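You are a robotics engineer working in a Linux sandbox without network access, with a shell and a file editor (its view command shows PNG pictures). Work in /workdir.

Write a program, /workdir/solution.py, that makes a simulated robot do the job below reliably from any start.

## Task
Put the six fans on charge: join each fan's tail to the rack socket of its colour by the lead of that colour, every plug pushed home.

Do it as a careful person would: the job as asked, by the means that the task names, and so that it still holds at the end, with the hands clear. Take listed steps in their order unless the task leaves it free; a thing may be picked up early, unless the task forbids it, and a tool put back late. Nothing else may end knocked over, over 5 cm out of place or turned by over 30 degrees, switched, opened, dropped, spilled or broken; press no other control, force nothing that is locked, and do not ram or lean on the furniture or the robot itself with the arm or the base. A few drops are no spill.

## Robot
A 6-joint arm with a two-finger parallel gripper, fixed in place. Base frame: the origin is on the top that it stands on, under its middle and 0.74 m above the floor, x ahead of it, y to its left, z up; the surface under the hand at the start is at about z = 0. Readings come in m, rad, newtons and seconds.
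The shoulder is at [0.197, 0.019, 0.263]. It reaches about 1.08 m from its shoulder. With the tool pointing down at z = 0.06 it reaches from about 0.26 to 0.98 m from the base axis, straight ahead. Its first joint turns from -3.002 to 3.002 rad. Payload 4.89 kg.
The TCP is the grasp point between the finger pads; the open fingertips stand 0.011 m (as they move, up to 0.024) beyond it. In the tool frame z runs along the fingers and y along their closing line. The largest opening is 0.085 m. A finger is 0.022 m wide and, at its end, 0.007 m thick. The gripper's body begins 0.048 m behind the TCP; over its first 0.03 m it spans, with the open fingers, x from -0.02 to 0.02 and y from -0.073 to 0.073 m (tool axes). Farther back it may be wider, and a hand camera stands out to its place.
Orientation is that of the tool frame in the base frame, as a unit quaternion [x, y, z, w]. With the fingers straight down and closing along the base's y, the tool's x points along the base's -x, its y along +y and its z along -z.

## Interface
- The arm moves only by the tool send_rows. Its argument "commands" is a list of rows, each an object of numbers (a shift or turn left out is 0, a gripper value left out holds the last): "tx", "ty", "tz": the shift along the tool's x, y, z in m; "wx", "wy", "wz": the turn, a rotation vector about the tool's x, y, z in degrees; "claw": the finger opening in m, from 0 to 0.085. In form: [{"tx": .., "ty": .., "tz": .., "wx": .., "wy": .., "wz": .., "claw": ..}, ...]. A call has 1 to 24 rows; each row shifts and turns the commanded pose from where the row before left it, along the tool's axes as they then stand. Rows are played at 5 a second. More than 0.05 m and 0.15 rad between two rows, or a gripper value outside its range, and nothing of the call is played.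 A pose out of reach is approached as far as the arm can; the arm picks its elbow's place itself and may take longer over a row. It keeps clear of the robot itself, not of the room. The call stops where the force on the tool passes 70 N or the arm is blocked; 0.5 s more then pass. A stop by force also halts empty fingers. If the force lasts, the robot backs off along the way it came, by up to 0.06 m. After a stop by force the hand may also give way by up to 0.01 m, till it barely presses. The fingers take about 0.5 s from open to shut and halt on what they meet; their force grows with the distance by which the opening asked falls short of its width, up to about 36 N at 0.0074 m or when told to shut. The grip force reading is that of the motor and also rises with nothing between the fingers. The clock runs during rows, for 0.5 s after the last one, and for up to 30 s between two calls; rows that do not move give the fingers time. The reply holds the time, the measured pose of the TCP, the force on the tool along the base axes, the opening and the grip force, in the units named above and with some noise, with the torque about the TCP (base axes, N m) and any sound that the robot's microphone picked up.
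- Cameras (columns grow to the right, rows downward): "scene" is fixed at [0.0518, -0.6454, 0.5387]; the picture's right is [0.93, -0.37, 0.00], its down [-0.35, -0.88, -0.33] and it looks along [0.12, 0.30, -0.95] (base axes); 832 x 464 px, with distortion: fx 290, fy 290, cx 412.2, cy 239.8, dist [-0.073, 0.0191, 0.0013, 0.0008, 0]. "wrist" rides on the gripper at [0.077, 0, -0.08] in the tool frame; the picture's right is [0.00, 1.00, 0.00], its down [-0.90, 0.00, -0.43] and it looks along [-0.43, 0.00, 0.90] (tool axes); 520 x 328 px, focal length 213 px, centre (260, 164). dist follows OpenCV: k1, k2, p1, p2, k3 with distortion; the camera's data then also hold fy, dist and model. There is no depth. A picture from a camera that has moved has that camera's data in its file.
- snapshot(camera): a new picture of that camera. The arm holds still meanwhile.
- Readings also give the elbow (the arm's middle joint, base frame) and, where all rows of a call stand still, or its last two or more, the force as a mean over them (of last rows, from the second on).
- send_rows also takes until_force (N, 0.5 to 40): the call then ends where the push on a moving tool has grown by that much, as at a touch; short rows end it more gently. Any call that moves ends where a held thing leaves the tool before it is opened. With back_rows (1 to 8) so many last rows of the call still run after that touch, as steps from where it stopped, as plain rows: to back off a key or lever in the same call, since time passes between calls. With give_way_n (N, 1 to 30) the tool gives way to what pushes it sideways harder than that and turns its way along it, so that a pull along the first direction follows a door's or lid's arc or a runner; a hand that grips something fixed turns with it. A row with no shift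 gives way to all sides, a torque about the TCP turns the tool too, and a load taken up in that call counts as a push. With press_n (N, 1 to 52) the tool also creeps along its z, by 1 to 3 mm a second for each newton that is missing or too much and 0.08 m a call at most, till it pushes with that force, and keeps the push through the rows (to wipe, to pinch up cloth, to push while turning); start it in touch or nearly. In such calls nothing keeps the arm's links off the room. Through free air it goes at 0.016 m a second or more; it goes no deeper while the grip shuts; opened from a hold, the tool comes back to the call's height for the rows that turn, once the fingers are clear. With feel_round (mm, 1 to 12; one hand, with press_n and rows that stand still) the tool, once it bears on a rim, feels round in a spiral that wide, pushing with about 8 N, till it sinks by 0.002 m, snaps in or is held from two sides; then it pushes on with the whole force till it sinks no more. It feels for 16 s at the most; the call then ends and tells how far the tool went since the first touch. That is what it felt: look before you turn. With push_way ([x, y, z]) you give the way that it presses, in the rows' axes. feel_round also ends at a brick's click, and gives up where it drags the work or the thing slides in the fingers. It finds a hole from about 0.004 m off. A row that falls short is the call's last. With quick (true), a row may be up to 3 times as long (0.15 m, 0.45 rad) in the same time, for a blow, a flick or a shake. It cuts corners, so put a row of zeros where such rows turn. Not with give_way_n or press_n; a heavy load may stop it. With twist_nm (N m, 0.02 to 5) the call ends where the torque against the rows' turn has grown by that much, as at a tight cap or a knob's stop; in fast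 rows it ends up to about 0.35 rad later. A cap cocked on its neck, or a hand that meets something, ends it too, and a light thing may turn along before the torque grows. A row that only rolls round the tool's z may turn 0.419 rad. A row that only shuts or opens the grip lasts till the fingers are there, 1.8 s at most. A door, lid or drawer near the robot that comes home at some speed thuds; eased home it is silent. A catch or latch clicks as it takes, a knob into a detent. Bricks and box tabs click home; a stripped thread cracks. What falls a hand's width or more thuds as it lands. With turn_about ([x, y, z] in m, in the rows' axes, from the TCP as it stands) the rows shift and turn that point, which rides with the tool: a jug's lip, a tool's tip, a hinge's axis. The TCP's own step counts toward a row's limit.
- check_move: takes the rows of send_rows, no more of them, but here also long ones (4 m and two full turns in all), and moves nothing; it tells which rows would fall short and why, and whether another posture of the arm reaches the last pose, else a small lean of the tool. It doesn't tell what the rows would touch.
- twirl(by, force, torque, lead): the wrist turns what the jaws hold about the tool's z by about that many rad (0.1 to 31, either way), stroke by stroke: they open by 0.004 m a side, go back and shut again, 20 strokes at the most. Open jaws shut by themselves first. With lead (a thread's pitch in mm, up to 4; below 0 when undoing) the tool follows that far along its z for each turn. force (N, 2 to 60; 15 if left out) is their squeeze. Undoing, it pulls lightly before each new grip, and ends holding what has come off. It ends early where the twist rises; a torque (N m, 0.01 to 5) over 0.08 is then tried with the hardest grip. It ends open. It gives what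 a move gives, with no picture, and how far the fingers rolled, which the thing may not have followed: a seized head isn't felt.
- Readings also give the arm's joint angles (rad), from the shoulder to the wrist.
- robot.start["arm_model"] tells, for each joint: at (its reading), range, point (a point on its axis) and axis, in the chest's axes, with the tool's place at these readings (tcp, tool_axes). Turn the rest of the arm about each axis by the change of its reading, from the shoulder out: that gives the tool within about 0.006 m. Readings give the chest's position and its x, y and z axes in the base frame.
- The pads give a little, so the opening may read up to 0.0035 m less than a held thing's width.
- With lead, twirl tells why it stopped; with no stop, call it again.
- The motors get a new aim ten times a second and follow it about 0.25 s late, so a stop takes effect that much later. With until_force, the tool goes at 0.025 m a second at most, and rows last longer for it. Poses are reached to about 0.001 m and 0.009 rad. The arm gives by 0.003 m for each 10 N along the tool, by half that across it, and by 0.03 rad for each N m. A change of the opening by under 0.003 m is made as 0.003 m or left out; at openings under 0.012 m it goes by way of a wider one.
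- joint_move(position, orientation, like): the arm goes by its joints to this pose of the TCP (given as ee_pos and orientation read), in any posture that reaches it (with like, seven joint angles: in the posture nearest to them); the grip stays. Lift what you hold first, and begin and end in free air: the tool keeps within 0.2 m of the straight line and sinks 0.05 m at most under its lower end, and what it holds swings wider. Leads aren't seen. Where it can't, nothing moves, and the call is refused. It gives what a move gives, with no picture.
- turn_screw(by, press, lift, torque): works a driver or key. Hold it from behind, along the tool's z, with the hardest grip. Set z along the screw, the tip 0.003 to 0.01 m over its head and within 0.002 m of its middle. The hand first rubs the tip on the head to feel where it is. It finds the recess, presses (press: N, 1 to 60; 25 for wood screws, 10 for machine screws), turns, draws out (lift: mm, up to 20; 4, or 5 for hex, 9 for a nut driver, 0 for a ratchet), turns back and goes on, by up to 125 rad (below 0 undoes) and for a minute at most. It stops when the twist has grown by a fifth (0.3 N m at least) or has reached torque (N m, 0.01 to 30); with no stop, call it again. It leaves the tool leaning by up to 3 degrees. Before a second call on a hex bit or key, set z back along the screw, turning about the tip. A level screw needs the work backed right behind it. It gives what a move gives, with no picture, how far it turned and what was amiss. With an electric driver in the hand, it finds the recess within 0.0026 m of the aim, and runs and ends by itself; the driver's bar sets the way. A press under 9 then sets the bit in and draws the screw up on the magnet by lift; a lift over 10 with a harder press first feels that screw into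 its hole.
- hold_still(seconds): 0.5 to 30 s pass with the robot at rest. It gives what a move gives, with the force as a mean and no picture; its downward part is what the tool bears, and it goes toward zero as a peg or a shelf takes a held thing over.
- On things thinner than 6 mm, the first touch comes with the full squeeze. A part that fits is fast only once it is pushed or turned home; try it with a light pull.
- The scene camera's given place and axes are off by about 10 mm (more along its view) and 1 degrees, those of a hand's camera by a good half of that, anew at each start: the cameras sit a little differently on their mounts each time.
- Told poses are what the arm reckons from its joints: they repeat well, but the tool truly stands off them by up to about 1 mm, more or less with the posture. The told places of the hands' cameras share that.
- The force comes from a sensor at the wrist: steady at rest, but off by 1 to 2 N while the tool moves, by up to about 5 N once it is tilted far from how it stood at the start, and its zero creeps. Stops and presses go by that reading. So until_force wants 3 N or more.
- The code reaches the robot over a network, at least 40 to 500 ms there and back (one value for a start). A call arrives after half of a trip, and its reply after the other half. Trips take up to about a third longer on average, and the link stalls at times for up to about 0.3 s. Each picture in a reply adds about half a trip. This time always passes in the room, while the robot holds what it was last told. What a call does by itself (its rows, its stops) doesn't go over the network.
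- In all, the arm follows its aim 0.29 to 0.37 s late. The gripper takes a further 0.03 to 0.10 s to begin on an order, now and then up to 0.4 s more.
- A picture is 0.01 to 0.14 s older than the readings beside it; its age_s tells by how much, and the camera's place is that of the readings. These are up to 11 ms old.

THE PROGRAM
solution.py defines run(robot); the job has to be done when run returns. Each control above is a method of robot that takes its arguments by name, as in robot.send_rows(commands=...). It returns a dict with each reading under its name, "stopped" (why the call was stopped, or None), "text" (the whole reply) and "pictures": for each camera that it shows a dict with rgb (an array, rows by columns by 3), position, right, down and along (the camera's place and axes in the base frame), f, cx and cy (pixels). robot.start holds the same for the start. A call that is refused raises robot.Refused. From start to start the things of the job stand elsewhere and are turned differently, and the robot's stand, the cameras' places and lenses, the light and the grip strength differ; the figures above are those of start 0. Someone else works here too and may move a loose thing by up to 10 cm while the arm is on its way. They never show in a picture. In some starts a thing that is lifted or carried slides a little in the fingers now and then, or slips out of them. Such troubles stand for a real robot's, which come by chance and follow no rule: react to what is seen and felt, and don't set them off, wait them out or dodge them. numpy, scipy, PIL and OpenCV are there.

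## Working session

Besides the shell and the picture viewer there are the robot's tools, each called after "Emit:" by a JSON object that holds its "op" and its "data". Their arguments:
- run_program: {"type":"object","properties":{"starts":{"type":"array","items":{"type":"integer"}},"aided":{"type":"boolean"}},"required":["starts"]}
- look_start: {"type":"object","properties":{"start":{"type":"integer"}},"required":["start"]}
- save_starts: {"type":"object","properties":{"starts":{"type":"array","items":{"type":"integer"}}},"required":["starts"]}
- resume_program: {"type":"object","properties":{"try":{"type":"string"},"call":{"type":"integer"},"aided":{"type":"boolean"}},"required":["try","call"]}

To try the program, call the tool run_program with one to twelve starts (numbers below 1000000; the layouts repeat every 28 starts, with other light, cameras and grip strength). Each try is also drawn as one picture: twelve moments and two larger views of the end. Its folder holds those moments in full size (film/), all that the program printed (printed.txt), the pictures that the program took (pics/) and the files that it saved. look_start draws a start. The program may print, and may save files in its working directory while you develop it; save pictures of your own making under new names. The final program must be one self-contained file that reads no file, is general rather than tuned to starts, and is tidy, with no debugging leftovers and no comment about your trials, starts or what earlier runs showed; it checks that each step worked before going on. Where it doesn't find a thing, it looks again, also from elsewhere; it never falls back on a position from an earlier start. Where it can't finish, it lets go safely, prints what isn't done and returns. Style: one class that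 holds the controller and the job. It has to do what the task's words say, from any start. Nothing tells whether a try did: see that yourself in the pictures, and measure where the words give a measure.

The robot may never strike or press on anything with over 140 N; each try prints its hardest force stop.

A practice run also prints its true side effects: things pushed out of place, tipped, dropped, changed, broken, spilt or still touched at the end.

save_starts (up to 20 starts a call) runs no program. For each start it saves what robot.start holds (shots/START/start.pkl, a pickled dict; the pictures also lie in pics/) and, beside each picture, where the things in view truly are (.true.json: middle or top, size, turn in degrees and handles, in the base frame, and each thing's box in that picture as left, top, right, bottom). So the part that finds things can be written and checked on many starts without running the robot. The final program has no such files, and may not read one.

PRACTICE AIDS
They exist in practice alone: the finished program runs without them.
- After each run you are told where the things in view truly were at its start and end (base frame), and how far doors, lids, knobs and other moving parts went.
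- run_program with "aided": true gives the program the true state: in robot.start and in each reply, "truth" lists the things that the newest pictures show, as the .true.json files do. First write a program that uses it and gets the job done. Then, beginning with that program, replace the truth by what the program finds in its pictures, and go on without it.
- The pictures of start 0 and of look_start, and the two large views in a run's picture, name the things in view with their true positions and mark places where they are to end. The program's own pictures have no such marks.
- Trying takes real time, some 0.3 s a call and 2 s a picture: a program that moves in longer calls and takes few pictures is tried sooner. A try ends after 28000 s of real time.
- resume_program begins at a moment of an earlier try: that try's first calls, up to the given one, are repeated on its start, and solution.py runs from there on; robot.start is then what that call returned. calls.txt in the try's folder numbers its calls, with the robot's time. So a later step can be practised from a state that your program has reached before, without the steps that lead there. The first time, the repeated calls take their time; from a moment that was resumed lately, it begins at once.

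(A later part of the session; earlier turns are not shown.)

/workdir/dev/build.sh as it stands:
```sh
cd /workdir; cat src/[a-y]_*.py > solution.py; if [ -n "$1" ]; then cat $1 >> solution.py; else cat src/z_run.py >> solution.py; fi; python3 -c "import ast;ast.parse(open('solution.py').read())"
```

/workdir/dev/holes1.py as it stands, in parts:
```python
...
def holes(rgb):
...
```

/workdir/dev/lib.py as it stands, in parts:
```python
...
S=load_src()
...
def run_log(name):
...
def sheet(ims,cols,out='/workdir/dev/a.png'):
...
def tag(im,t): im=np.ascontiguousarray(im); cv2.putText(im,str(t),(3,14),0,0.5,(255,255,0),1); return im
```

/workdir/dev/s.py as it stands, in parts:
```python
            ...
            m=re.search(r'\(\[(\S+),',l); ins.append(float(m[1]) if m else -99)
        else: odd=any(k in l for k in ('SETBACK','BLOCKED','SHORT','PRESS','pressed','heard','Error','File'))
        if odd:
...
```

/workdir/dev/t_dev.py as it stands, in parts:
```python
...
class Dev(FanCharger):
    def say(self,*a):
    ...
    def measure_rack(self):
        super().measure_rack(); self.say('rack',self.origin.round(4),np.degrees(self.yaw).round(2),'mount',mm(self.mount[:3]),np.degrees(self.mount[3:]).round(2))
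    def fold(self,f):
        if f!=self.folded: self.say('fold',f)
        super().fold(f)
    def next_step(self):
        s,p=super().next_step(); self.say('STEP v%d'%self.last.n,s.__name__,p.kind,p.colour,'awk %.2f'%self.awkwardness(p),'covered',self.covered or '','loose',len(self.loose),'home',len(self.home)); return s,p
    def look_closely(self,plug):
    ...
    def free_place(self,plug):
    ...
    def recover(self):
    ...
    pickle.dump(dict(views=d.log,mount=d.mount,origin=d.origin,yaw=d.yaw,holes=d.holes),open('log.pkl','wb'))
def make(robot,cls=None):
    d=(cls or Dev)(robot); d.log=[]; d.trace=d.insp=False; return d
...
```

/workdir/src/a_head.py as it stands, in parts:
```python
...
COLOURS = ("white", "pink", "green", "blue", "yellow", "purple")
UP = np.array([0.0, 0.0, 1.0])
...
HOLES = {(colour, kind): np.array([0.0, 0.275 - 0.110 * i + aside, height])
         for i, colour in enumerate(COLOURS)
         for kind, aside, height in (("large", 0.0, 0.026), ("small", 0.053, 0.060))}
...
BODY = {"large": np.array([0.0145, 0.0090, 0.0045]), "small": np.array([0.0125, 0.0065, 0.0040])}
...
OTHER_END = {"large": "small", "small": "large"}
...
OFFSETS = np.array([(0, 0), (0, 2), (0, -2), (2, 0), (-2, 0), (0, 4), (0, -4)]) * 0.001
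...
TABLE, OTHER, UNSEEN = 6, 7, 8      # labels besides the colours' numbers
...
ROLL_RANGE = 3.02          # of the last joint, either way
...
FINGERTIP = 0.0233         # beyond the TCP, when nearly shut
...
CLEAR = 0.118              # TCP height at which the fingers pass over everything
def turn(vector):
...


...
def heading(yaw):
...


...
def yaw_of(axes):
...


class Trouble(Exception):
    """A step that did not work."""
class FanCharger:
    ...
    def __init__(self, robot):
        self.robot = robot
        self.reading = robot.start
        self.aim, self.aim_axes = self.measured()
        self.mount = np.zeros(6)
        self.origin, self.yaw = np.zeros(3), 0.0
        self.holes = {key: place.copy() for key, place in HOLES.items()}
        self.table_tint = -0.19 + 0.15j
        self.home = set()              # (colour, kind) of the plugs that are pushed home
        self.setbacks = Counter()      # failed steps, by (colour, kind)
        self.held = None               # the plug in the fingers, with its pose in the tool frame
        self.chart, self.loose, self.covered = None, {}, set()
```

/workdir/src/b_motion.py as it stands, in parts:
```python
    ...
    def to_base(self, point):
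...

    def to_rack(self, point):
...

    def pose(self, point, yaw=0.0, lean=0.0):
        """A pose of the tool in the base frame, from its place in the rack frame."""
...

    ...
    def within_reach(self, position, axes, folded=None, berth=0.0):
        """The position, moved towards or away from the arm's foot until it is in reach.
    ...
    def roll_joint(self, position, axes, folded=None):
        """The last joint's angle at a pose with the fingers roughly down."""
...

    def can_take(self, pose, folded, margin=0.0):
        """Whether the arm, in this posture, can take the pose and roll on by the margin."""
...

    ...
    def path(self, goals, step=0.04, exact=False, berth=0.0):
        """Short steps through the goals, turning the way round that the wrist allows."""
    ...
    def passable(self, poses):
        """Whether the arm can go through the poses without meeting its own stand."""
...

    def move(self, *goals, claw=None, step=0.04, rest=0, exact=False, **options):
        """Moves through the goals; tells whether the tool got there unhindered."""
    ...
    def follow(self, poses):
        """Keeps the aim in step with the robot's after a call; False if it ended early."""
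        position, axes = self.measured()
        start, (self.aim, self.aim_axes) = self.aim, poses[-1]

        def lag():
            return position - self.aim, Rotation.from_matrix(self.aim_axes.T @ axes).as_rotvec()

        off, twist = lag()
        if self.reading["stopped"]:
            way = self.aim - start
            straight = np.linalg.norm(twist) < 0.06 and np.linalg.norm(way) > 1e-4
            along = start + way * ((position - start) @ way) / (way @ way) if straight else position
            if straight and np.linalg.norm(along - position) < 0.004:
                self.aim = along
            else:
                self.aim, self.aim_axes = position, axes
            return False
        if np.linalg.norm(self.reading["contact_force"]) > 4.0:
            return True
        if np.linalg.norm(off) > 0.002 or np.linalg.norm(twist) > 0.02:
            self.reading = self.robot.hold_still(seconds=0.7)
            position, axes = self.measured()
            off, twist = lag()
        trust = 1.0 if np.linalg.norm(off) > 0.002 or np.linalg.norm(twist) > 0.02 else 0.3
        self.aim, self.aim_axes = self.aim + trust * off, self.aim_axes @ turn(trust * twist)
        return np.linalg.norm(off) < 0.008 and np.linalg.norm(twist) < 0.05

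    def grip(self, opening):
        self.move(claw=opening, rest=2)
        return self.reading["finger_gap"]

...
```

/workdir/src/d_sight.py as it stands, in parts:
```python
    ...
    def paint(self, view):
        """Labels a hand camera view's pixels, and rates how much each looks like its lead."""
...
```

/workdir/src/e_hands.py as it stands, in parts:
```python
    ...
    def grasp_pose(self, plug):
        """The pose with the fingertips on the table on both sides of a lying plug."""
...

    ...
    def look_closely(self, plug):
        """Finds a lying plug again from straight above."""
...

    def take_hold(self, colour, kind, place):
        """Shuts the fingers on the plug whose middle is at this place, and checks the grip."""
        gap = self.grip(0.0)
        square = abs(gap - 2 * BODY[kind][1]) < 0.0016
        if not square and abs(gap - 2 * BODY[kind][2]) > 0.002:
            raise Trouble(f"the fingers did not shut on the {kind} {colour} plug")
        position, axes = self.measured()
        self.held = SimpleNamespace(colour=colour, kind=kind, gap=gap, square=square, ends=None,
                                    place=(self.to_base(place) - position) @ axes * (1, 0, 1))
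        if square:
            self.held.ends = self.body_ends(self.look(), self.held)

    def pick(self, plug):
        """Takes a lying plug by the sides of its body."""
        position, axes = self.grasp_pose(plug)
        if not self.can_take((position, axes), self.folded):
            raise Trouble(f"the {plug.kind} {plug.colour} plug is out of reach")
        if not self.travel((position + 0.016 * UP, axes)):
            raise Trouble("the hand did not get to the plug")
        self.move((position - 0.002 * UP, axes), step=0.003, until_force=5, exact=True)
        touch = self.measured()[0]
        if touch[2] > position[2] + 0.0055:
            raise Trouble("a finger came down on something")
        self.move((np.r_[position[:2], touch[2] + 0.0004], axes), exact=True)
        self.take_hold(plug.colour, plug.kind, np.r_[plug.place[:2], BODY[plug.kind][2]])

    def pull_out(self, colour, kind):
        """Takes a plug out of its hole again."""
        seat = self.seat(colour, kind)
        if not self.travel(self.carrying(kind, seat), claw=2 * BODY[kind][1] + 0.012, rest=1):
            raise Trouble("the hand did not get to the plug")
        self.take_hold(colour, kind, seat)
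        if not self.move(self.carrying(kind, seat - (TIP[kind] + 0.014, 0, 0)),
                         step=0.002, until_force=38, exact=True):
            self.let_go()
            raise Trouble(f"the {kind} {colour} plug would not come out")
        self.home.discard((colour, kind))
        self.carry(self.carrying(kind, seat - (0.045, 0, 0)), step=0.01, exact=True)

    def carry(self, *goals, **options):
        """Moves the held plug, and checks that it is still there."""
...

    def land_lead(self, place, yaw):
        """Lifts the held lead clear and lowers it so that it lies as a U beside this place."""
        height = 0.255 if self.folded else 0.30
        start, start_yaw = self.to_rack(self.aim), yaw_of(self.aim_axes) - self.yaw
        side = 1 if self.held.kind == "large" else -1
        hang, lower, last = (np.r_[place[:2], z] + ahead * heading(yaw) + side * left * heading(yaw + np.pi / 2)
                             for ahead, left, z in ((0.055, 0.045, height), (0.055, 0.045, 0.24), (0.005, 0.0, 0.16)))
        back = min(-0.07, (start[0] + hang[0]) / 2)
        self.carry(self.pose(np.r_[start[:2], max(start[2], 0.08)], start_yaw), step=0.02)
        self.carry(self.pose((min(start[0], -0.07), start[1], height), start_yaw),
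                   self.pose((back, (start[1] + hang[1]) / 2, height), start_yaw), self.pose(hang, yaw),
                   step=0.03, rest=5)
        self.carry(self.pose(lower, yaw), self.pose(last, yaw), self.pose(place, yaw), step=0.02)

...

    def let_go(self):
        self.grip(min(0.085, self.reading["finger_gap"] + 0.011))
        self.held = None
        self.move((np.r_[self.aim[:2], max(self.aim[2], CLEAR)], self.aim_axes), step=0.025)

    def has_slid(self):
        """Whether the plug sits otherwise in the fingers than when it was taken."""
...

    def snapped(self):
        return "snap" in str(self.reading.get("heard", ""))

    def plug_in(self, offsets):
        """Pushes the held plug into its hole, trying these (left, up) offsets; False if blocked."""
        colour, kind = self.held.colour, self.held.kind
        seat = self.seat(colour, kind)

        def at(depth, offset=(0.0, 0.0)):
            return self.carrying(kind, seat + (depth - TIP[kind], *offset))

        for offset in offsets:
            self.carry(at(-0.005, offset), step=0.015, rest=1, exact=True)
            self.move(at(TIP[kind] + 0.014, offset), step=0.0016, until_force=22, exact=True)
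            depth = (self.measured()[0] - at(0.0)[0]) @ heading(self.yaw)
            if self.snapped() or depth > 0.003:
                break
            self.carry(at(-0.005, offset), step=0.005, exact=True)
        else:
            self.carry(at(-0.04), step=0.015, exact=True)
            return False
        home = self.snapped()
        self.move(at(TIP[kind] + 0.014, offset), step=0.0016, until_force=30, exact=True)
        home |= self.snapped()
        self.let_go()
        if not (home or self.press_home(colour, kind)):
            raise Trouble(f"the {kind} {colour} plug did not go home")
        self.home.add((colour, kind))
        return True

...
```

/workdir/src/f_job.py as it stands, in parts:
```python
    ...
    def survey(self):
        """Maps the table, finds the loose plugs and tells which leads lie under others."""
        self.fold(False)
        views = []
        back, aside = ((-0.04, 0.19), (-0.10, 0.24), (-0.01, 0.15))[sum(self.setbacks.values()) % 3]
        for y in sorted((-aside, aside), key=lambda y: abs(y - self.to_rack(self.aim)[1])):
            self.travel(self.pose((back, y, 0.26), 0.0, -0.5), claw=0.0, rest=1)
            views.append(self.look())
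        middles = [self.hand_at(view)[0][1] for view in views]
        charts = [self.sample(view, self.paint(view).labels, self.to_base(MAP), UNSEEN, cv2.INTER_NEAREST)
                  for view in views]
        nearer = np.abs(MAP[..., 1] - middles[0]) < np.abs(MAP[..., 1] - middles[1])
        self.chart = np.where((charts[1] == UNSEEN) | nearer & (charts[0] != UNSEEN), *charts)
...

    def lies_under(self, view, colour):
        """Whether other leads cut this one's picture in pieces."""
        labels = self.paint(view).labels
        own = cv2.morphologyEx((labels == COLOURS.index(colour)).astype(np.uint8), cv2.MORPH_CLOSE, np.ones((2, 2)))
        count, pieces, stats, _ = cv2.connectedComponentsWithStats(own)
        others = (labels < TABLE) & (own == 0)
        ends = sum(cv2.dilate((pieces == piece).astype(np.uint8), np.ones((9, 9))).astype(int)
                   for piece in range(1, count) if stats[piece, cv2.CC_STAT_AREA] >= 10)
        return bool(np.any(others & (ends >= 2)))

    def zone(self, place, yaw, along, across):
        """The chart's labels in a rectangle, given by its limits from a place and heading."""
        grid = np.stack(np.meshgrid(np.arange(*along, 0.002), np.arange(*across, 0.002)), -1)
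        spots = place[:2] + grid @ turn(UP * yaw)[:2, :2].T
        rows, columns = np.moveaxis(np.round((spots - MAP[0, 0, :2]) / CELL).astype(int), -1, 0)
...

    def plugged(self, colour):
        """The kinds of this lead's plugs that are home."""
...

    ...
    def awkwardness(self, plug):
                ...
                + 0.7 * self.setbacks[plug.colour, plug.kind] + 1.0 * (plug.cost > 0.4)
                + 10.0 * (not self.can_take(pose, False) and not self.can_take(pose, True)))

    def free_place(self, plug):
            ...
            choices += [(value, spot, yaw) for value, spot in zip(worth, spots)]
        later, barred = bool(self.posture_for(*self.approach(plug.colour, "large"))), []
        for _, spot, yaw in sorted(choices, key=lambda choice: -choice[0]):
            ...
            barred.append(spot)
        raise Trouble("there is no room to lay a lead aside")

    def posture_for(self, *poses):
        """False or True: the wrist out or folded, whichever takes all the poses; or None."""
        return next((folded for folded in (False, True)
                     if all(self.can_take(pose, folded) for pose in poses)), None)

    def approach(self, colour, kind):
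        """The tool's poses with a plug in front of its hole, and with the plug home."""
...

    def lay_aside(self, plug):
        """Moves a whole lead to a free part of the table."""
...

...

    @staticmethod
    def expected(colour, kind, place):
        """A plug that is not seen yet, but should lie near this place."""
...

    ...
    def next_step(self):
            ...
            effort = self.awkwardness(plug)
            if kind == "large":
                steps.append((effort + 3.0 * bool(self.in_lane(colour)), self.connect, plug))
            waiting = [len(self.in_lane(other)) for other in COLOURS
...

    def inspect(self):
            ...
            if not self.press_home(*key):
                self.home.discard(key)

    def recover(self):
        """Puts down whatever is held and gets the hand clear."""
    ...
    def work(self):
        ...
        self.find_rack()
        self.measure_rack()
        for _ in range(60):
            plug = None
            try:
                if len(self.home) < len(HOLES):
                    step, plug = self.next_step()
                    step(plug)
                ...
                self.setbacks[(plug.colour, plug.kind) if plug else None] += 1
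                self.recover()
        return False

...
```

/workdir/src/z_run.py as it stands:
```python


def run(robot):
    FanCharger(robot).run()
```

View /workdir/dev/a.png

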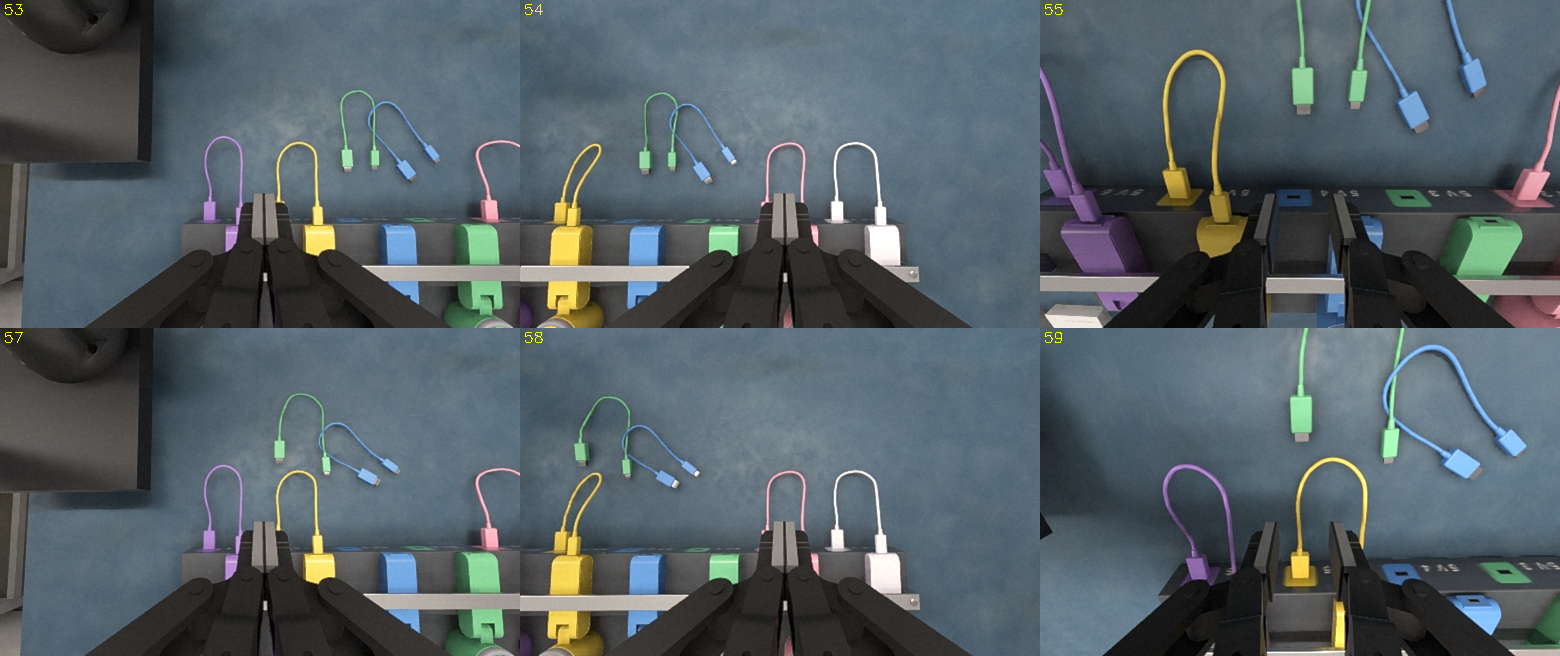

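```bash
cd /workdir; python3 - <<'E'
def edit(f,pairs):
    s=open(f).read()
    for a,b in pairs:
        if isinstance(a,tuple):
            i=s.index(a[0]); j=s.index(a[1],i) if a[1] else len(s); s=s[:i]+b+s[j:]
        else:
            assert s.count(a)==1,(f,a); s=s.replace(a,b)
    open(f,'w').write(s)
edit('src/a_head.py',[('''        self.chart, self.loose, self.covered = None, {}, set()
''','''        self.shaken = False            # whether a plug that was home may have come out
        self.ways = {}                 # by colour: the plug to begin with, and the posture for it
        self.chart, self.loose, self.covered = None, {}, set()
''')])
edit('src/b_motion.py',[('''        start, (self.aim, self.aim_axes) = self.aim, poses[-1]
''','''        start, (self.aim, self.aim_axes) = self.aim, poses[-1]
        self.shaken |= self.heard("pop")
'''),('''    def grip(self, opening):''','''    def heard(self, sound):
        return sound in str(self.reading.get("heard", ""))

    def grip(self, opening):''')])
s=open('src/e_hands.py').read().replace('self.snapped()','self.heard("snap")'); open('src/e_hands.py','w').write(s)
edit('src/e_hands.py',[
(('    def snapped(self)','    def plug_in('),''),
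('''    def take_hold(self''','''    def hemmed_in(self, plug):
        """Whether a lying plug is too near the rack, or a plug in it, to be taken."""
        (x, y), (cosine, sine) = plug.place[:2], heading(plug.yaw)[:2]
        hand = max(0.045 * abs(sine) + 0.012 * abs(cosine), -0.095 * cosine)
        return x + hand > 0 or any(np.hypot(max(-0.04 - x, 0), y - self.holes[key][1]) < 0.03 for key in self.home)

    def take_hold(self'''),
('''        if not self.can_take((position, axes), self.folded):
''','''        if self.hemmed_in(plug) or not self.can_take((position, axes), self.folded):
'''),
('''        self.take_hold(colour, kind, seat)
''','''        self.shaken = True
        self.take_hold(colour, kind, seat)
'''),
(('    def land_lead(','    def let_go('),'''    def landing(self, kind, place, yaw, folded, wider=0.0):
        """The tool's way down to a place on which a hanging lead comes to lie as an open U."""
        aside = (1 if kind == "large" else -1) * (0.045 + wider) * heading(yaw + np.pi / 2)
        over = place[:2] + (0.055 * heading(yaw) + aside)[:2]
        return [self.pose(point, yaw) for point in (np.r_[over, 0.255 if folded else 0.30], np.r_[over, 0.24],
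                                                    np.r_[place[:2], 0.16] + 0.005 * heading(yaw), place)]

    def can_land(self, kind, place, yaw, folded):
        """Whether the arm can follow that way; only near enough where that opens the U more."""
        poses = self.landing(kind, place, yaw, folded)
        opening = poses[0][0] - poses[2][0]
        for position, axes in poses:
            short = self.within_reach(position, axes, folded) - position
            if (np.linalg.norm(short) > (0.05 if short @ opening > -0.0006 else 0.01)
                    or abs(self.roll_joint(position, axes, folded)) > ROLL_RANGE - 0.3):
                return False
        level = [(np.r_[position[:2], CLEAR], axes) for position, axes in ((self.aim, self.aim_axes), poses[-1])]
        return folded != self.folded or self.passable(self.path(level + poses[::-1]))

    def land_lead(self, place, yaw, wider=0.0):
        """Lifts the held lead clear, and lowers it with the tool at this place."""
        hang, *down = self.landing(self.held.kind, place, yaw, self.folded, wider)
        start, start_yaw = self.to_rack(self.aim), yaw_of(self.aim_axes) - self.yaw
        end = self.to_rack(hang[0])
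        self.carry(self.pose(np.r_[start[:2], max(start[2], 0.08)], start_yaw), step=0.02)
        self.carry(self.pose((min(start[0], -0.09), start[1], end[2]), start_yaw),
                   self.pose((min(-0.09, (start[0] + end[0]) / 2), (start[1] + end[1]) / 2, end[2]), start_yaw),
                   step=0.03)
        self.carry(hang, step=0.03, rest=5)
        self.carry(*down, step=0.02)

    def set_down(self):
        """Lowers the held plug on to the table, so that it lies flat, lets go and rises."""
        place, axes = self.to_rack(self.aim), self.aim_axes
        place[0] = min(place[0], -0.06)
        tilted, height = axes, 0.0
        if not self.held.square:
            side = 1 if self.setbacks[self.held.colour, self.held.kind] % 2 else -1
            tilted, height = axes @ turn((0.7 * side, 0, 0)), 0.006
        for _ in range(5):
            low = self.to_base(np.r_[place[:2], height]) - FINGERTIP * tilted[:, 2]
            goals = [(self.to_base(place), axes), (low + 0.02 * UP, tilted), (low - 0.001 * UP, tilted)]
            if self.passable(self.path(goals, exact=True)):
                break
            place[1] -= np.copysign(0.015, place[1])
        self.move(*goals[:2], step=0.02)
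        self.move(goals[2], step=0.003, until_force=4, exact=True)
        self.let_go()

'''),
])
edit('src/f_job.py',[
(('    def lies_under(','    def zone('),'''    def lies_under(self, view, colour):
        """Whether another lead cuts this one's picture in pieces."""
        labels = self.paint(view).labels

        def pieces(number, least):
            mask = cv2.morphologyEx((labels == number).astype(np.uint8), cv2.MORPH_CLOSE, np.ones((2, 2)))
            count, parts, stats, _ = cv2.connectedComponentsWithStats(mask)
            return [parts == part for part in range(1, count) if stats[part, cv2.CC_STAT_AREA] >= least]

        own = COLOURS.index(colour)
        cuts = sum(cv2.dilate(piece.astype(np.uint8), np.ones((9, 9))) for piece in pieces(own, 25)) >= 2
        return any(np.any(cuts & piece) for other in range(TABLE) if other != own for piece in pieces(other, 90))

'''),
('''                + 10.0 * (not self.can_take(pose, False) and not self.can_take(pose, True)))''',
 '''                + 10.0 * (self.hemmed_in(plug) or self.posture_for(pose) is None))'''),
(('        later, barred =','        raise Trouble("there is no room'),'''        barred = []
        for _, spot, yaw in sorted(choices, key=lambda choice: -choice[0]):
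            low = self.pose(np.r_[spot[:2], FINGERTIP], yaw)
            if (any(np.linalg.norm(spot - other) < 0.025 for other in barred)
                    or not self.can_take(low, self.ways[plug.colour][1], 0.4)):
                continue
            if self.can_land(plug.kind, np.r_[spot[:2], FINGERTIP], yaw, self.folded):
                return spot, yaw
            barred.append(spot)
'''),
('''        return next((folded for folded in (False, True)
''','''        return next((folded for folded in (self.folded, not self.folded)
'''),
(('    def lay_aside(','    @staticmethod\n    def expected'),'''    def way_in(self, colour):
        """The plug to begin a lead with, and whether the wrist must be folded for it."""
        for kind, folded in (("large", False), ("large", True), ("small", True), ("small", False)):
            ahead, home = self.approach(colour, kind)
            if (self.can_take(ahead, folded) and self.can_take(home, folded)
                    and self.can_land(kind, self.to_rack(ahead[0]), 0.0, folded)):
                return kind, folded
        return "large", bool(self.posture_for(*self.approach(colour, "large")))

    def lay_aside(self, plug):
        """Moves a whole lead to a free part of the table."""
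        self.fold(not self.can_take(self.grasp_pose(plug), False))
        plug = self.look_closely(plug)
        place, yaw = self.free_place(plug)
        self.pick(plug)
        self.land_lead(np.r_[place[:2], 0.045], yaw)
        self.set_down()

    def connect(self, plug):
        """Takes a plug from the table and pushes it home."""
        poses = [self.grasp_pose(plug), *self.approach(plug.colour, plug.kind)]
        if self.plugged(plug.colour):
            self.fold(bool(self.posture_for(*poses)))
            plug = self.look_closely(plug)
            folded = self.posture_for(self.grasp_pose(plug), *poses[1:])
            self.fold(self.folded if folded is None else folded)
        else:
            folded = self.ways[plug.colour][1] or not self.can_take(poses[0], False)
            if not all(self.can_take(pose, folded) for pose in poses) or not self.can_land(
                    plug.kind, self.to_rack(poses[1][0]), 0.0, folded) and folded != self.ways[plug.colour][1]:
                return self.lay_aside(plug)
            self.fold(folded)
            plug = self.look_closely(plug)
        self.pick(plug)
        self.bring_home()

    def redo(self, plug):
        """Pulls a lead's one plugged end out and lays the lead afresh, to free its other end."""
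        self.fold(self.ways[plug.colour][1] or not self.can_take(self.approach(plug.colour, plug.kind)[0], False))
        self.pull_out(plug.colour, plug.kind)
        self.setbacks[plug.colour, plug.kind] += 1
        self.setbacks[plug.colour, OTHER_END[plug.kind]] = 0
        self.bring_home(wider=0.03 * (self.setbacks[plug.colour, plug.kind] % 2))

    def bring_home(self, wider=0.0):
        """Plugs the held plug in, and takes it afresh if it has slid or meets the rim."""
        colour, kind = self.held.colour, self.held.kind
        if not self.plugged(colour):
            self.land_lead(self.to_rack(self.approach(colour, kind)[0][0]), 0.0, wider)
        for offsets in (OFFSETS[:1], OFFSETS[:3], OFFSETS):
            position, axes = self.approach(colour, kind)[0]
            self.carry((np.r_[self.aim[:2], position[2]], self.aim_axes), (position, axes), step=0.02, rest=1)
            last = len(offsets) == len(OFFSETS)
            if self.held.square and (last or not self.has_slid()) and self.plug_in(offsets):
                return
            if last:
                raise Trouble(f"the {kind} {colour} plug did not enter its hole")
            self.set_down()
            self.pick(self.look_closely(self.expected(colour, kind, self.to_rack(self.aim))))

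'''),
('''            if kind == "large":
                steps.append''','''            if kind == self.ways[colour][0]:
                steps.append'''),
('''        self.fold(False)
        doubtful = []
        for pair in (COLOURS[:2], COLOURS[2:4], COLOURS[4:]):
            keys = [(colour, kind) for colour in pair for kind in BODY]
''','''        self.fold(False)
        doubtful = []
        for pair in (COLOURS[:2], COLOURS[2:4], COLOURS[4:]):
            keys = [(colour, kind) for colour in pair for kind in self.plugged(colour)]
            if not keys:
                continue
'''),
('''                self.home.discard(key)
''','''                self.home.discard(key)
        self.shaken = False
'''),
('''        self.measure_rack()
''','''        self.measure_rack()
        self.ways = {colour: self.way_in(colour) for colour in COLOURS}
'''),
('''                if len(self.home) < len(HOLES):
''','''                if len(self.home) < len(HOLES) and not self.shaken:
'''),
('''                self.recover()
        return False''','''                self.shaken |= plug is not None and self.setbacks[plug.colour, plug.kind] == 2
                self.recover()
        return False'''),
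])
edit('src/e_hands.py',[('''        self.shaken = True
        self.take_hold(colour, kind, seat)
''','''        self.shaken = True
        self.take_hold(colour, kind, seat)
        self.shaken = False
'''),('''        self.home.discard((colour, kind))
''','''        self.home.discard((colour, kind))
        self.shaken = False
''')])
s=open('src/e_hands.py').read().replace('''        self.take_hold(colour, kind, seat)
        self.shaken = False
''','''        self.take_hold(colour, kind, seat)
'''); open('src/e_hands.py','w').write(s)
edit('dev/t_dev.py',[('''    def fold(self,f):''','''    def way_in(self,c):
        w=super().way_in(c)
        if w!=('large',False): self.say('WAY',c,w)
        return w
    def fold(self,f):'''),('''def make(robot''','''_print=print
def print(*a):
    if not str(a[0]).startswith('Setback'): _print(*a)
def make(robot''')])
E
cp /dev/null /tmp/x; cat > dev/edit.py <<'E'
def edit(f,pairs):
    f='/workdir/'+f; s=open(f).read()
    for a,b in pairs:
        if isinstance(a,tuple):
            i=s.index(a[0]); j=s.index(a[1],i) if a[1] else len(s); s=s[:i]+b+s[j:]
        else:
            assert s.count(a)==1,(f,a,s.count(a)); s=s.replace(a,b)
    open(f,'w').write(s)
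E
sed -i "s/'SETBACK','BLOCKED'/'WAY','SETBACK','BLOCKED'/" dev/s.py
cd dev; cat > u.py <<'E'
from lib import *
ims=[]
for name,idx in (('021_start0',(10,11,22,23,30,31)),('022_start7',(10,11,14,15,18,19)),('022_start26',(10,11,34,35,53,54,57,58)),('022_start11',(10,11,62,63))):
    d,V=run_log(name)
    for i in idx:
        print(name,i,[c for c in S.COLOURS if d.lies_under(V[i],c)])
d,V=run_log('022_start11'); sheet([tag(V[i].rgb,i) for i in (62,63,64)],3)
E
python3 u.py
```

```text
021_start0 10 []
021_start0 11 []
021_start0 22 ['blue']
021_start0 23 []
021_start0 30 []
021_start0 31 []
022_start7 10 ['green']
022_start7 11 ['green']
022_start7 14 ['pink', 'green']
022_start7 15 ['pink', 'green', 'purple']
022_start7 18 ['green']
022_start7 19 ['green', 'purple']
022_start26 10 ['green', 'blue']
022_start26 11 ['green', 'blue']
022_start26 34 ['green', 'blue']
022_start26 35 ['green', 'blue']
022_start26 53 ['green', 'blue']
022_start26 54 ['green', 'blue']
022_start26 57 ['green']
022_start26 58 ['green', 'blue']
022_start11 10 []
022_start11 11 []
022_start11 62 []
022_start11 63 []
```

View /workdir/dev/a.png

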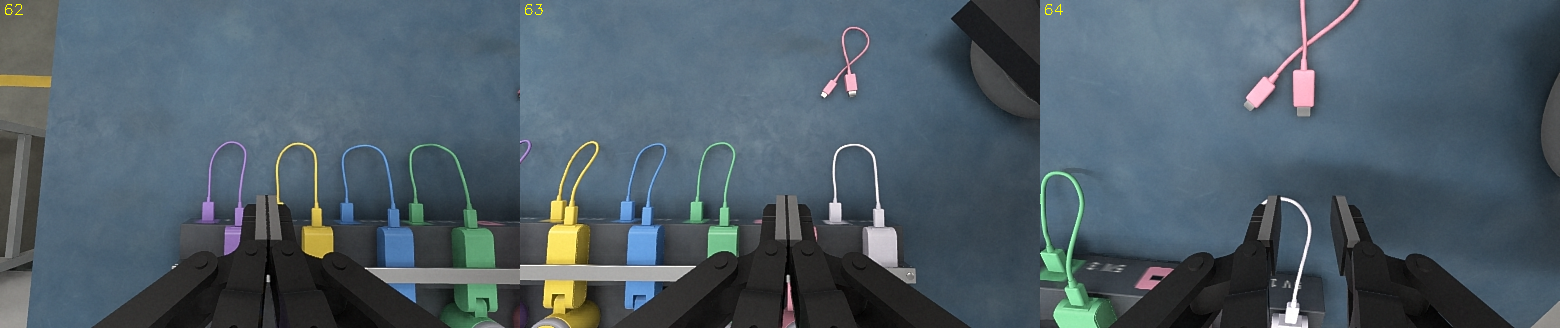

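```bash
cd /workdir; python3 - <<'E'
import sys; sys.path.insert(0,'dev')
from edit import edit
edit('dev/t_dev.py',[('''        s,p=super().next_step();''','''        if sum(self.setbacks.values())>9: raise KeyError('too many setbacks')
        s,p=super().next_step();''')])
E
bash dev/build.sh dev/t_dev.py
```

```text
(no output)
```

Emit:
{"op": "run_program", "data": {"starts": [7,5,27,13,20,3], "aided": true}}

```text
start 7: the program ran to its end; ended at 1537 s after 977 calls; force stops 0; side effects: none; picture: runs/023_start7/film.png
truly, at the start (base frame, m): white lead middle [0.222, 0.365, 0.002]; small white plug middle [0.148, 0.337, 0.004], turned 92.0 degrees; large white plug middle [0.147, 0.39, 0.005], turned 92.0 degrees; pink lead middle [0.309, 0.318, 0.002]; small pink plug middle [0.249, 0.267, 0.004], turned 112.0 degrees; large pink plug middle [0.23, 0.316, 0.005], turned 112.0 degrees; green lead middle [0.223, 0.603, 0.006]; small green plug middle [0.147, 0.576, 0.004], turned 81.0 degrees; large green plug middle [0.156, 0.628, 0.005], turned 81.0 degrees; blue lead middle [0.25, 0.469, 0.002]; small blue plug middle [0.172, 0.459, 0.004], turned 78.0 degrees; large blue plug middle [0.184, 0.511, 0.005], turned 78.0 degrees; yellow lead middle [0.239, 0.814, 0.002]; large yellow plug middle [0.174, 0.86, 0.005], turned 75.0 degrees; purple lead middle [0.289, 0.654, 0.003]; small purple plug middle [0.217, 0.621, 0.005], turned 95.0 degrees
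truly, at the end (base frame, m): white lead middle [0.166, 0.148, 0.026]; small white plug middle [0.088, 0.19, 0.061], turned 88.0 degrees; large white plug middle [0.207, 0.214, 0.009], turned 8.0 degrees; pink lead middle [0.164, 0.32, 0.029]; small pink plug middle [0.091, 0.3, 0.06], turned 88.0 degrees; large pink plug middle [0.093, 0.353, 0.026], turned 88.0 degrees; green lead middle [0.164, 0.442, 0.032]; yellow lead middle [0.173, 0.65, 0.027]; purple lead middle [0.176, 0.76, 0.029]; charging rack middle [-0.009, 0.491, 0.042], turned 88.0 degrees; boxed fan middle [-0.232, 0.172, 0.091], turned 91.0 degrees; boxed fan middle [-0.232, 0.267, 0.091], turned 94.0 degrees
Traceback (most recent call last):
  File "solution.py", line 1258, in run
    try: d.run()
         ~~~~~^^
  File "solution.py", line 1162, in run
    checked = self.work()
  File "solution.py", line 1147, in work
    step, plug = self.next_step()
                 ~~~~~~~~~~~~~~^^
  File "solution.py", line 1211, in next_step
    if sum(self.setbacks.values())>9: raise KeyError('too many setbacks')
                                      ^^^^^^^^^^^^^^^^^^^^^^^^^^^^^^^^^^^
KeyError: 'too many setbacks'

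home 11 pictures 161 sim 1536 real 1741 cpu 81

start 5: the program ran to its end; ended at 583 s after 385 calls; force stops 0; side effects: none; picture: runs/023_start5/film.png
truly, at the start (base frame, m): white lead middle [0.304, 0.41, 0.003]; small white plug middle [0.226, 0.394, 0.004], turned 82.0 degrees; large white plug middle [0.234, 0.447, 0.005], turned 82.0 degrees; pink lead middle [0.3, 0.339, 0.002]; small pink plug middle [0.25, 0.277, 0.004], turned 122.0 degrees; large pink plug middle [0.223, 0.323, 0.005], turned 122.0 degrees; green lead middle [0.262, 0.647, 0.002]; small green plug middle [0.21, 0.587, 0.004], turned 121.0 degrees; large green plug middle [0.184, 0.633, 0.005], turned 121.0 degrees; blue lead middle [0.249, 0.453, 0.002]; small blue plug middle [0.17, 0.457, 0.004], turned 68.0 degrees; large blue plug middle [0.19, 0.506, 0.005], turned 68.0 degrees; yellow lead middle [0.231, 0.842, 0.002]; small yellow plug middle [0.16, 0.807, 0.004], turned 98.0 degrees; large yellow plug middle [0.153, 0.86, 0.005], turned 98.0 degrees; purple lead middle [0.238, 0.714, 0.002]
truly, at the end (base frame, m): white lead middle [0.184, 0.262, 0.028]; small white plug middle [0.113, 0.239, 0.06], turned 90.0 degrees; large white plug middle [0.113, 0.292, 0.027], turned 91.0 degrees; pink lead middle [0.183, 0.372, 0.028]; small pink plug middle [0.112, 0.349, 0.06], turned 90.0 degrees; large pink plug middle [0.112, 0.402, 0.027], turned 91.0 degrees; green lead middle [0.182, 0.481, 0.027]; small green plug middle [0.111, 0.459, 0.06], turned 90.0 degrees; large green plug middle [0.112, 0.512, 0.027], turned 90.0 degrees; blue lead middle [0.182, 0.592, 0.03]; small blue plug middle [0.11, 0.569, 0.06], turned 90.0 degrees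; large blue plug middle [0.111, 0.622, 0.027], turned 91.0 degrees; yellow lead middle [0.181, 0.701, 0.029]; small yellow plug middle [0.11, 0.678, 0.061], turned 90.0 degrees; large yellow plug middle [0.11, 0.732, 0.027], turned 90.0 degrees; purple lead middle [0.181, 0.812, 0.029]
All six fans are on charge.
home 12 pictures 73 sim 583 real 813 cpu 35

start 27: the program ran to its end; ended at 588 s after 431 calls; force stops 0; side effects: none; picture: runs/023_start27/film.png
truly, at the start (base frame, m): white lead middle [0.239, 0.373, 0.002]; small white plug middle [0.16, 0.368, 0.004], turned 75.0 degrees; large white plug middle [0.174, 0.419, 0.005], turned 75.0 degrees; pink lead middle [0.316, 0.282, 0.002]; small pink plug middle [0.24, 0.261, 0.004], turned 87.0 degrees; large pink plug middle [0.244, 0.314, 0.005], turned 87.0 degrees; green lead middle [0.229, 0.594, 0.002]; small green plug middle [0.157, 0.563, 0.004], turned 94.0 degrees; large green plug middle [0.153, 0.616, 0.005], turned 94.0 degrees; blue lead middle [0.245, 0.516, 0.002]; small blue plug middle [0.178, 0.474, 0.004], turned 103.0 degrees; large blue plug middle [0.167, 0.526, 0.005], turned 103.0 degrees; yellow lead middle [0.234, 0.86, 0.002]; small yellow plug middle [0.16, 0.83, 0.004], turned 94.0 degrees; large yellow plug middle [0.158, 0.883, 0.005], turned 94.0 degrees; purple lead middle [0.29, 0.683, 0.002]
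truly, at the end (base frame, m): white lead middle [0.19, 0.243, 0.027]; small white plug middle [0.119, 0.219, 0.06], turned 91.0 degrees; large white plug middle [0.119, 0.272, 0.027], turned 91.0 degrees; pink lead middle [0.188, 0.354, 0.029]; small pink plug middle [0.116, 0.329, 0.06], turned 91.0 degrees; large pink plug middle [0.116, 0.382, 0.026], turned 91.0 degrees; green lead middle [0.185, 0.464, 0.028]; small green plug middle [0.114, 0.439, 0.06], turned 91.0 degrees; large green plug middle [0.113, 0.493, 0.027], turned 92.0 degrees; blue lead middle [0.183, 0.574, 0.03]; small blue plug middle [0.111, 0.549, 0.06], turned 91.0 degrees; large blue plug middle [0.11, 0.602, 0.026], turned 92.0 degrees; yellow lead middle [0.179, 0.684, 0.029]; small yellow plug middle [0.108, 0.659, 0.061], turned 91.0 degrees; large yellow plug middle [0.108, 0.712, 0.027], turned 92.0 degrees; purple lead middle [0.178, 0.793, 0.03]
All six fans are on charge.
home 12 pictures 80 sim 588 real 831 cpu 41

start 13: the program ran to its end; ended at 519 s after 389 calls; force stops 0; side effects: none; picture: runs/023_start13/film.png
truly, at the start (base frame, m): white lead middle [0.7, -0.11, 0.003]; small white plug middle [0.719, -0.187, 0.004], turned 175.0 degrees; large white plug middle [0.667, -0.181, 0.005], turned 174.0 degrees; pink lead middle [0.82, -0.183, 0.002]; small pink plug middle [0.832, -0.261, 0.004], turned 170.0 degrees; large pink plug middle [0.78, -0.251, 0.005], turned 170.0 degrees; green lead middle [0.508, -0.155, 0.002]; small green plug middle [0.511, -0.234, 0.004], turned 163.0 degrees; large green plug middle [0.46, -0.218, 0.005], turned 163.0 degrees; blue lead middle [0.653, -0.188, 0.002]; small blue plug middle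 [0.682, -0.262, 0.004], turned -178.0 degrees; large blue plug middle [0.629, -0.264, 0.005], turned -178.0 degrees; yellow lead middle [0.306, -0.091, 0.003]; small yellow plug middle [0.338, -0.164, 0.005], turned -176.0 degrees; large yellow plug middle [0.284, -0.167, 0.005], turned -175.0 degrees; purple lead middle [0.332, -0.147, 0.002]
truly, at the end (base frame, m): white lead middle [0.805, -0.218, 0.03]; small white plug middle [0.829, -0.29, 0.06], turned -179.0 degrees; large white plug middle [0.776, -0.29, 0.026], turned -179.0 degrees; pink lead middle [0.696, -0.221, 0.027]; small pink plug middle [0.719, -0.292, 0.06], turned -179.0 degrees; large pink plug middle [0.666, -0.292, 0.026], turned -179.0 degrees; green lead middle [0.586, -0.222, 0.027]; small green plug middle [0.609, -0.294, 0.06], turned -179.0 degrees; large green plug middle [0.556, -0.294, 0.026], turned -179.0 degrees; blue lead middle [0.475, -0.224, 0.027]; small blue plug middle [0.499, -0.295, 0.06], turned -179.0 degrees; large blue plug middle [0.446, -0.295, 0.026], turned -179.0 degrees; yellow lead middle [0.367, -0.227, 0.025]; small yellow plug middle [0.389, -0.297, 0.061], turned -179.0 degrees; large yellow plug middle [0.336, -0.297, 0.026], turned -179.0 degrees; purple lead middle [0.256, -0.227, 0.026]
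All six fans are on charge.
home 12 pictures 76 sim 519 real 767 cpu 37

start 20: the program ran to its end; ended at 1094 s after 696 calls; force stops 0; side effects: none; picture: runs/023_start20/film.png
truly, at the start (base frame, m): white lead middle [0.157, 0.376, 0.002]; small white plug middle [0.097, 0.429, 0.004], turned 30.0 degrees; large white plug middle [0.144, 0.454, 0.005], turned 30.0 degrees; pink lead middle [0.069, 0.296, 0.002]; small pink plug middle [0.002, 0.339, 0.004], turned 38.0 degrees; large pink plug middle [0.044, 0.371, 0.005], turned 38.0 degrees; green lead middle [0.351, 0.575, 0.002]; small green plug middle [0.272, 0.569, 0.004], turned 75.0 degrees; large green plug middle [0.286, 0.62, 0.005], turned 75.0 degrees; blue lead middle [0.226, 0.461, 0.002]; small blue plug middle [0.157, 0.501, 0.004], turned 41.0 degrees; large blue plug middle [0.198, 0.535, 0.005], turned 41.0 degrees; yellow lead middle [0.459, 0.668, 0.002]; small yellow plug middle [0.419, 0.737, 0.004], turned 11.0 degrees; large yellow plug middle [0.471, 0.747, 0.005], turned 11.0 degrees; purple lead middle [0.419, 0.601, 0.002]
truly, at the end (base frame, m): white lead middle [0.038, 0.334, 0.029]; small white plug middle [-0.03, 0.369, 0.06], turned 46.0 degrees; large white plug middle [0.008, 0.406, 0.026], turned 46.0 degrees; pink lead middle [0.113, 0.414, 0.025]; small pink plug middle [0.047, 0.447, 0.06], turned 46.0 degrees; large pink plug middle [0.085, 0.485, 0.027], turned 46.0 degrees; green lead middle [0.191, 0.492, 0.028]; small green plug middle [0.124, 0.526, 0.06], turned 46.0 degrees; large green plug middle [0.162, 0.563, 0.027], turned 46.0 degrees; blue lead middle [0.268, 0.57, 0.028]; small blue plug middle [0.201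, 0.605, 0.06], turned 46.0 degrees; large blue plug middle [0.239, 0.642, 0.026], turned 46.0 degrees; yellow lead middle [0.344, 0.649, 0.027]; small yellow plug middle [0.278, 0.683, 0.06], turned 46.0 degrees; large yellow plug middle [0.316, 0.721, 0.027], turned 46.0 degrees; purple lead middle [0.422, 0.728, 0.028]
All six fans are on charge.
home 12 pictures 116 sim 1094 real 1386 cpu 77

start 3: the program ran to its end; ended at 452 s after 347 calls; force stops 0; side effects: none; picture: runs/023_start3/film.png
truly, at the start (base frame, m): white lead middle [0.158, -0.422, 0.002]; small white plug middle [0.205, -0.358, 0.004], turned -55.0 degrees; large white plug middle [0.235, -0.402, 0.005], turned -55.0 degrees; pink lead middle [0.182, -0.238, 0.002]; small pink plug middle [0.251, -0.199, 0.004], turned -80.0 degrees; large pink plug middle [0.26, -0.251, 0.005], turned -80.0 degrees; green lead middle [0.116, -0.52, 0.002]; small green plug middle [0.192, -0.498, 0.004], turned -93.0 degrees; large green plug middle [0.189, -0.551, 0.005], turned -93.0 degrees; blue lead middle [0.191, -0.584, 0.007]; small blue plug middle [0.265, -0.559, 0.004], turned -89.0 degrees; large blue plug middle [0.265, -0.612, 0.005], turned -89.0 degrees; yellow lead middle [0.185, -0.808, 0.002]; small yellow plug middle [0.263, -0.789, 0.004], turned -95.0 degrees; large yellow plug middle [0.257, -0.842, 0.005], turned -95.0 degrees; purple lead middle [0.169, -0.71, 0.002]
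truly, at the end (base frame, m): white lead middle [0.234, -0.297, 0.026]; small white plug middle [0.305, -0.275, 0.06], turned -90.0 degrees; large white plug middle [0.305, -0.329, 0.026], turned -90.0 degrees; pink lead middle [0.233, -0.408, 0.028]; small pink plug middle [0.305, -0.385, 0.06], turned -90.0 degrees; large pink plug middle [0.304, -0.439, 0.026], turned -90.0 degrees; green lead middle [0.233, -0.518, 0.029]; small green plug middle [0.305, -0.496, 0.06], turned -90.0 degrees; large green plug middle [0.304, -0.549, 0.026], turned -90.0 degrees; blue lead middle [0.232, -0.628, 0.034]; small blue plug middle [0.305, -0.606, 0.06], turned -90.0 degrees; large blue plug middle [0.304, -0.659, 0.026], turned -90.0 degrees; yellow lead middle [0.233, -0.738, 0.028]; small yellow plug middle [0.305, -0.716, 0.06], turned -90.0 degrees; large yellow plug middle [0.304, -0.769, 0.027], turned -90.0 degrees; purple lead middle [0.232, -0.848, 0.03]
All six fans are on charge.
home 12 pictures 69 sim 452 real 671 cpu 32
```

```bash
cd /workdir; python3 dev/s.py 023
```

```text
== 023_start13 home 12 pictures 76 sim 519 real 767 cpu 37 | aside 3 folds 0 impass 0 lag 1
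  64 STEP v15 connect large white awk 0.61 covered  loose 12 home 0
  90  ends v18 [-3.5 -1.6] TRUE [-56.9, 275.1, 25.8] 0 93
 488 STEP v69 connect small yellow awk 0.00 covered  loose 2
 489  seen v70 [-71.0, -107.1, 4.6] 13 flat roll -5 cost 0.05 TRUE [-72.0, -107.7, 6.8] 14 80
   insp [-0.7, -0.7, -0.7, -0.7, -0.9, -0.6, -0.7, -0.7, -0.8, -0.7, -0.7, -0.6]
== 023_start20 home 12 pictures 116 sim 1094 real 1386 cpu 77 | aside 12 folds 2 impass 9 lag 5

  30 WAY white ('large', True)
 201 STEP v27 lay_aside large pink awk 0.00 covered  loose 1
 207  seen v28 [-258.5, 183.6, 10.1] -33 edge roll 49 cost 0.11 TRUE [-257.7, 184.1, 4.8] -33 86
 473 STEP v55 lay_aside large pink awk 0.00 covered  loose 6
 482  seen v57 [-174.1, -173.3, 6.5] 9 flat roll -2 cost 0.08 TRUE [-173.8, -172.6, 6.8] 8 82
 517 STEP v60 lay_aside large pink awk 0.00 covered  loose 6
 523  seen v61 [-165.1, -93.8, 6.2] 14 flat roll 1 cost 0.09 TRUE [-165.0, -92.8, 6.8] 14 81
 557 STEP v64 lay_aside large pink awk 0.00 covered  loose 6
 563  seen v65 [-164.2, -212.5, 6.7] 10 flat roll -2 cost 0.09 TRUE [-163.7, -211.6, 6.8] 9 80
 599 STEP v68 lay_aside large pink awk 0.00 covered  loose 6
 604  seen v69 [-194.2, -123.4, 6.8] 15 flat roll 1 cost 0.09 TRUE [-193.7, -122.2, 6.8] 15 80
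 639 STEP v72 lay_aside large pink awk 0.00 covered  loose 6
 646  seen v73 [-184.1, -242.3, 6.5] 9 flat roll 0 cost 0.09 TRUE [-183.8, -241.1, 6.8] 9 79
 681 STEP v76 lay_aside large pink awk 0.00 covered  loose 6
 687  seen v77 [-175.5, -153.5, 6.5] 16 flat roll 1 cost 0.09 TRUE [-174.9, -152.8, 6.8] 15 79
 722 STEP v80 lay_aside large pink awk 0.00 covered  loose 6
 728  seen v81 [-174.8, -73.2, 6.5] 17 flat roll -1 cost 0.09 TRUE [-174.7, -72.9, 6.8] 17 79
 852 STEP v92 connect large pink awk 0.00 covered  loose 4 h
 859  seen v94 [-165.9, -193.9, 6.3] 19 flat roll 0 cost 0.10 TRUE [-165.5, -192.5, 6.8] 19 79
 891  BLOCKED
 900  seen v97 [-65.4, 161.2, 5.1] 12 flat roll 37 cost 0.17 TRUE [-63.5, 162.6, 7.8] 11 78
 930  BLOCKED
 939  seen v100 [-64.2, 161.7, 4.9] 9 flat roll 33 cost 0.19 TRUE [-62.1, 162.6, 7.8] 8 77
 976  PRESS pink large
 989  pressed True
   insp [-0.4, -0.3, -0.5, -0.4, -0.8, -0.5, -0.6, -0.7, -0.7, -0.4, -0.7, -0.5]
== 023_start27 home 12 pictures 80 sim 588 real 831 cpu 41 | aside 4 folds 4 impass 1 lag 2

  26 WAY white ('large', True)
  26 WAY pink ('large', True)
 319 STEP v42 connect small blue awk 1.00 covered  loose 8 home 5
 345 STEP v47 connect large green awk 0.00 covered  loose 6 
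 375  BLOCKED
   insp [-1.1, -0.7, -0.4, -0.2, -0.9, -0.5, -0.7, -0.9, -0.8, -0.6, -0.9, -0.8]
== 023_start3 home 12 pictures 69 sim 452 real 671 cpu 32 | aside 2 folds 0 impass 0 lag 0
   insp [-0.7, -0.7, -0.7, -0.7, -0.7, -0.3, -0.8, -0.8, -0.7, -0.3, -0.8, -0.7]
== 023_start5 home 12 pictures 73 sim 583 real 813 cpu 35 | aside 3 folds 4 impass 2 lag 0

  29 WAY white ('large', True)
  29 WAY pink ('large', True)
  76 STEP v15 connect large white awk 0.72 covered  loose 12 home 0
   insp [-0.9, -0.7, -0.9, -0.7, -0.9, -0.4, -0.7, -0.6, -1.0, -0.6, -1.0, -0.8]
== 023_start7 home 11 pictures 161 sim 1536 real 1741 cpu 81 | aside 3 folds 37 impass 51 lag 0

  32 WAY white ('small', True)
  32 WAY pink ('large', True)
 215 STEP v26 connect large white awk 0.00 covered {'green',
 227 SETBACK the fingers did not shut on the large white plug
 245 STEP v30 connect large white awk 0.70 covered {'green'} loose 9 home 3
 266 SETBACK the fingers did not shut on the large white plug
 286 STEP v34 connect large white awk 1.40 covered {'green'} loose 9 home 3
 306 SETBACK the fingers did not shut on the large white plug
 404 STEP v45 redo small white awk 10.00 covered {'green'} loose 9 home 3
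 423   heard pop [0.7, 0.3, -0.6] [-39.3, 327.6, 78.5]
 436  ends v47 [6.3 0.3] TRUE [-73.2, 328.1, 60.5] 0 91
 468 STEP v50 connect large white awk 0.11 covered {'green'}
 480 SETBACK the fingers did not shut on the large white plug
 497 STEP v54 connect large purple awk 1.00 covered {'green'} loose 9 home 3
 638 STEP v71 connect large white awk 0.70 covered  loose 5 home 7
 659 SETBACK the fingers did not shut on the large white plug
 827 STEP v93 connect large white awk 1.40 covered  loose 1 home 11
 845 SETBACK the fingers did not shut on the large white plug
 864 STEP v96 connect large white awk 2.10 covered  loose 1 home 11
 883 SETBACK the fingers did not shut on the large white plug
 900 STEP v99 redo small white awk 10.70 covered  loose 1 home 11
 917   heard pop [0.7, 0.2, -0.2] [-38.2, 327.2, 77.9]
 930  ends v101 [5.4 0.2] TRUE [-73.2, 328.1, 60.5] 0 91
 963 STEP v104 connect large white awk 0.00 covered  loose 1
 976 SETBACK the fingers did not shut on the large white plug
 993 STEP v108 connect large white awk 0.70 covered  loose 1 home 11
1012 SETBACK the fingers did not shut on the large white plug
1038 STEP v114 connect large white awk 1.40 covered  loose 1 home 11
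1061  ends v117 [-5.8 -0. ] TRUE [-58.3, 275.3, 30.5] 0 90
   insp [-0.4, -0.7, -0.5, -0.6, -0.5, -0.4, -0.3, -0.3, -0.7, -0.6, -1.0, -0.7, -0.5, -0.4, -0.3, -0.4, -0.3, -0.8, -0.4, -0.6, -0.7, -0.4, -0.1, 0.1, 0.1, 0.3, 0.0, 0.1, -0.4, 0.0, -0.4, -0.3, 5.5, 4.6, 4.4, 3.5, 4.0, 2.3, 2.8, 0.8, 1.7, -0.3, 0.2]
```

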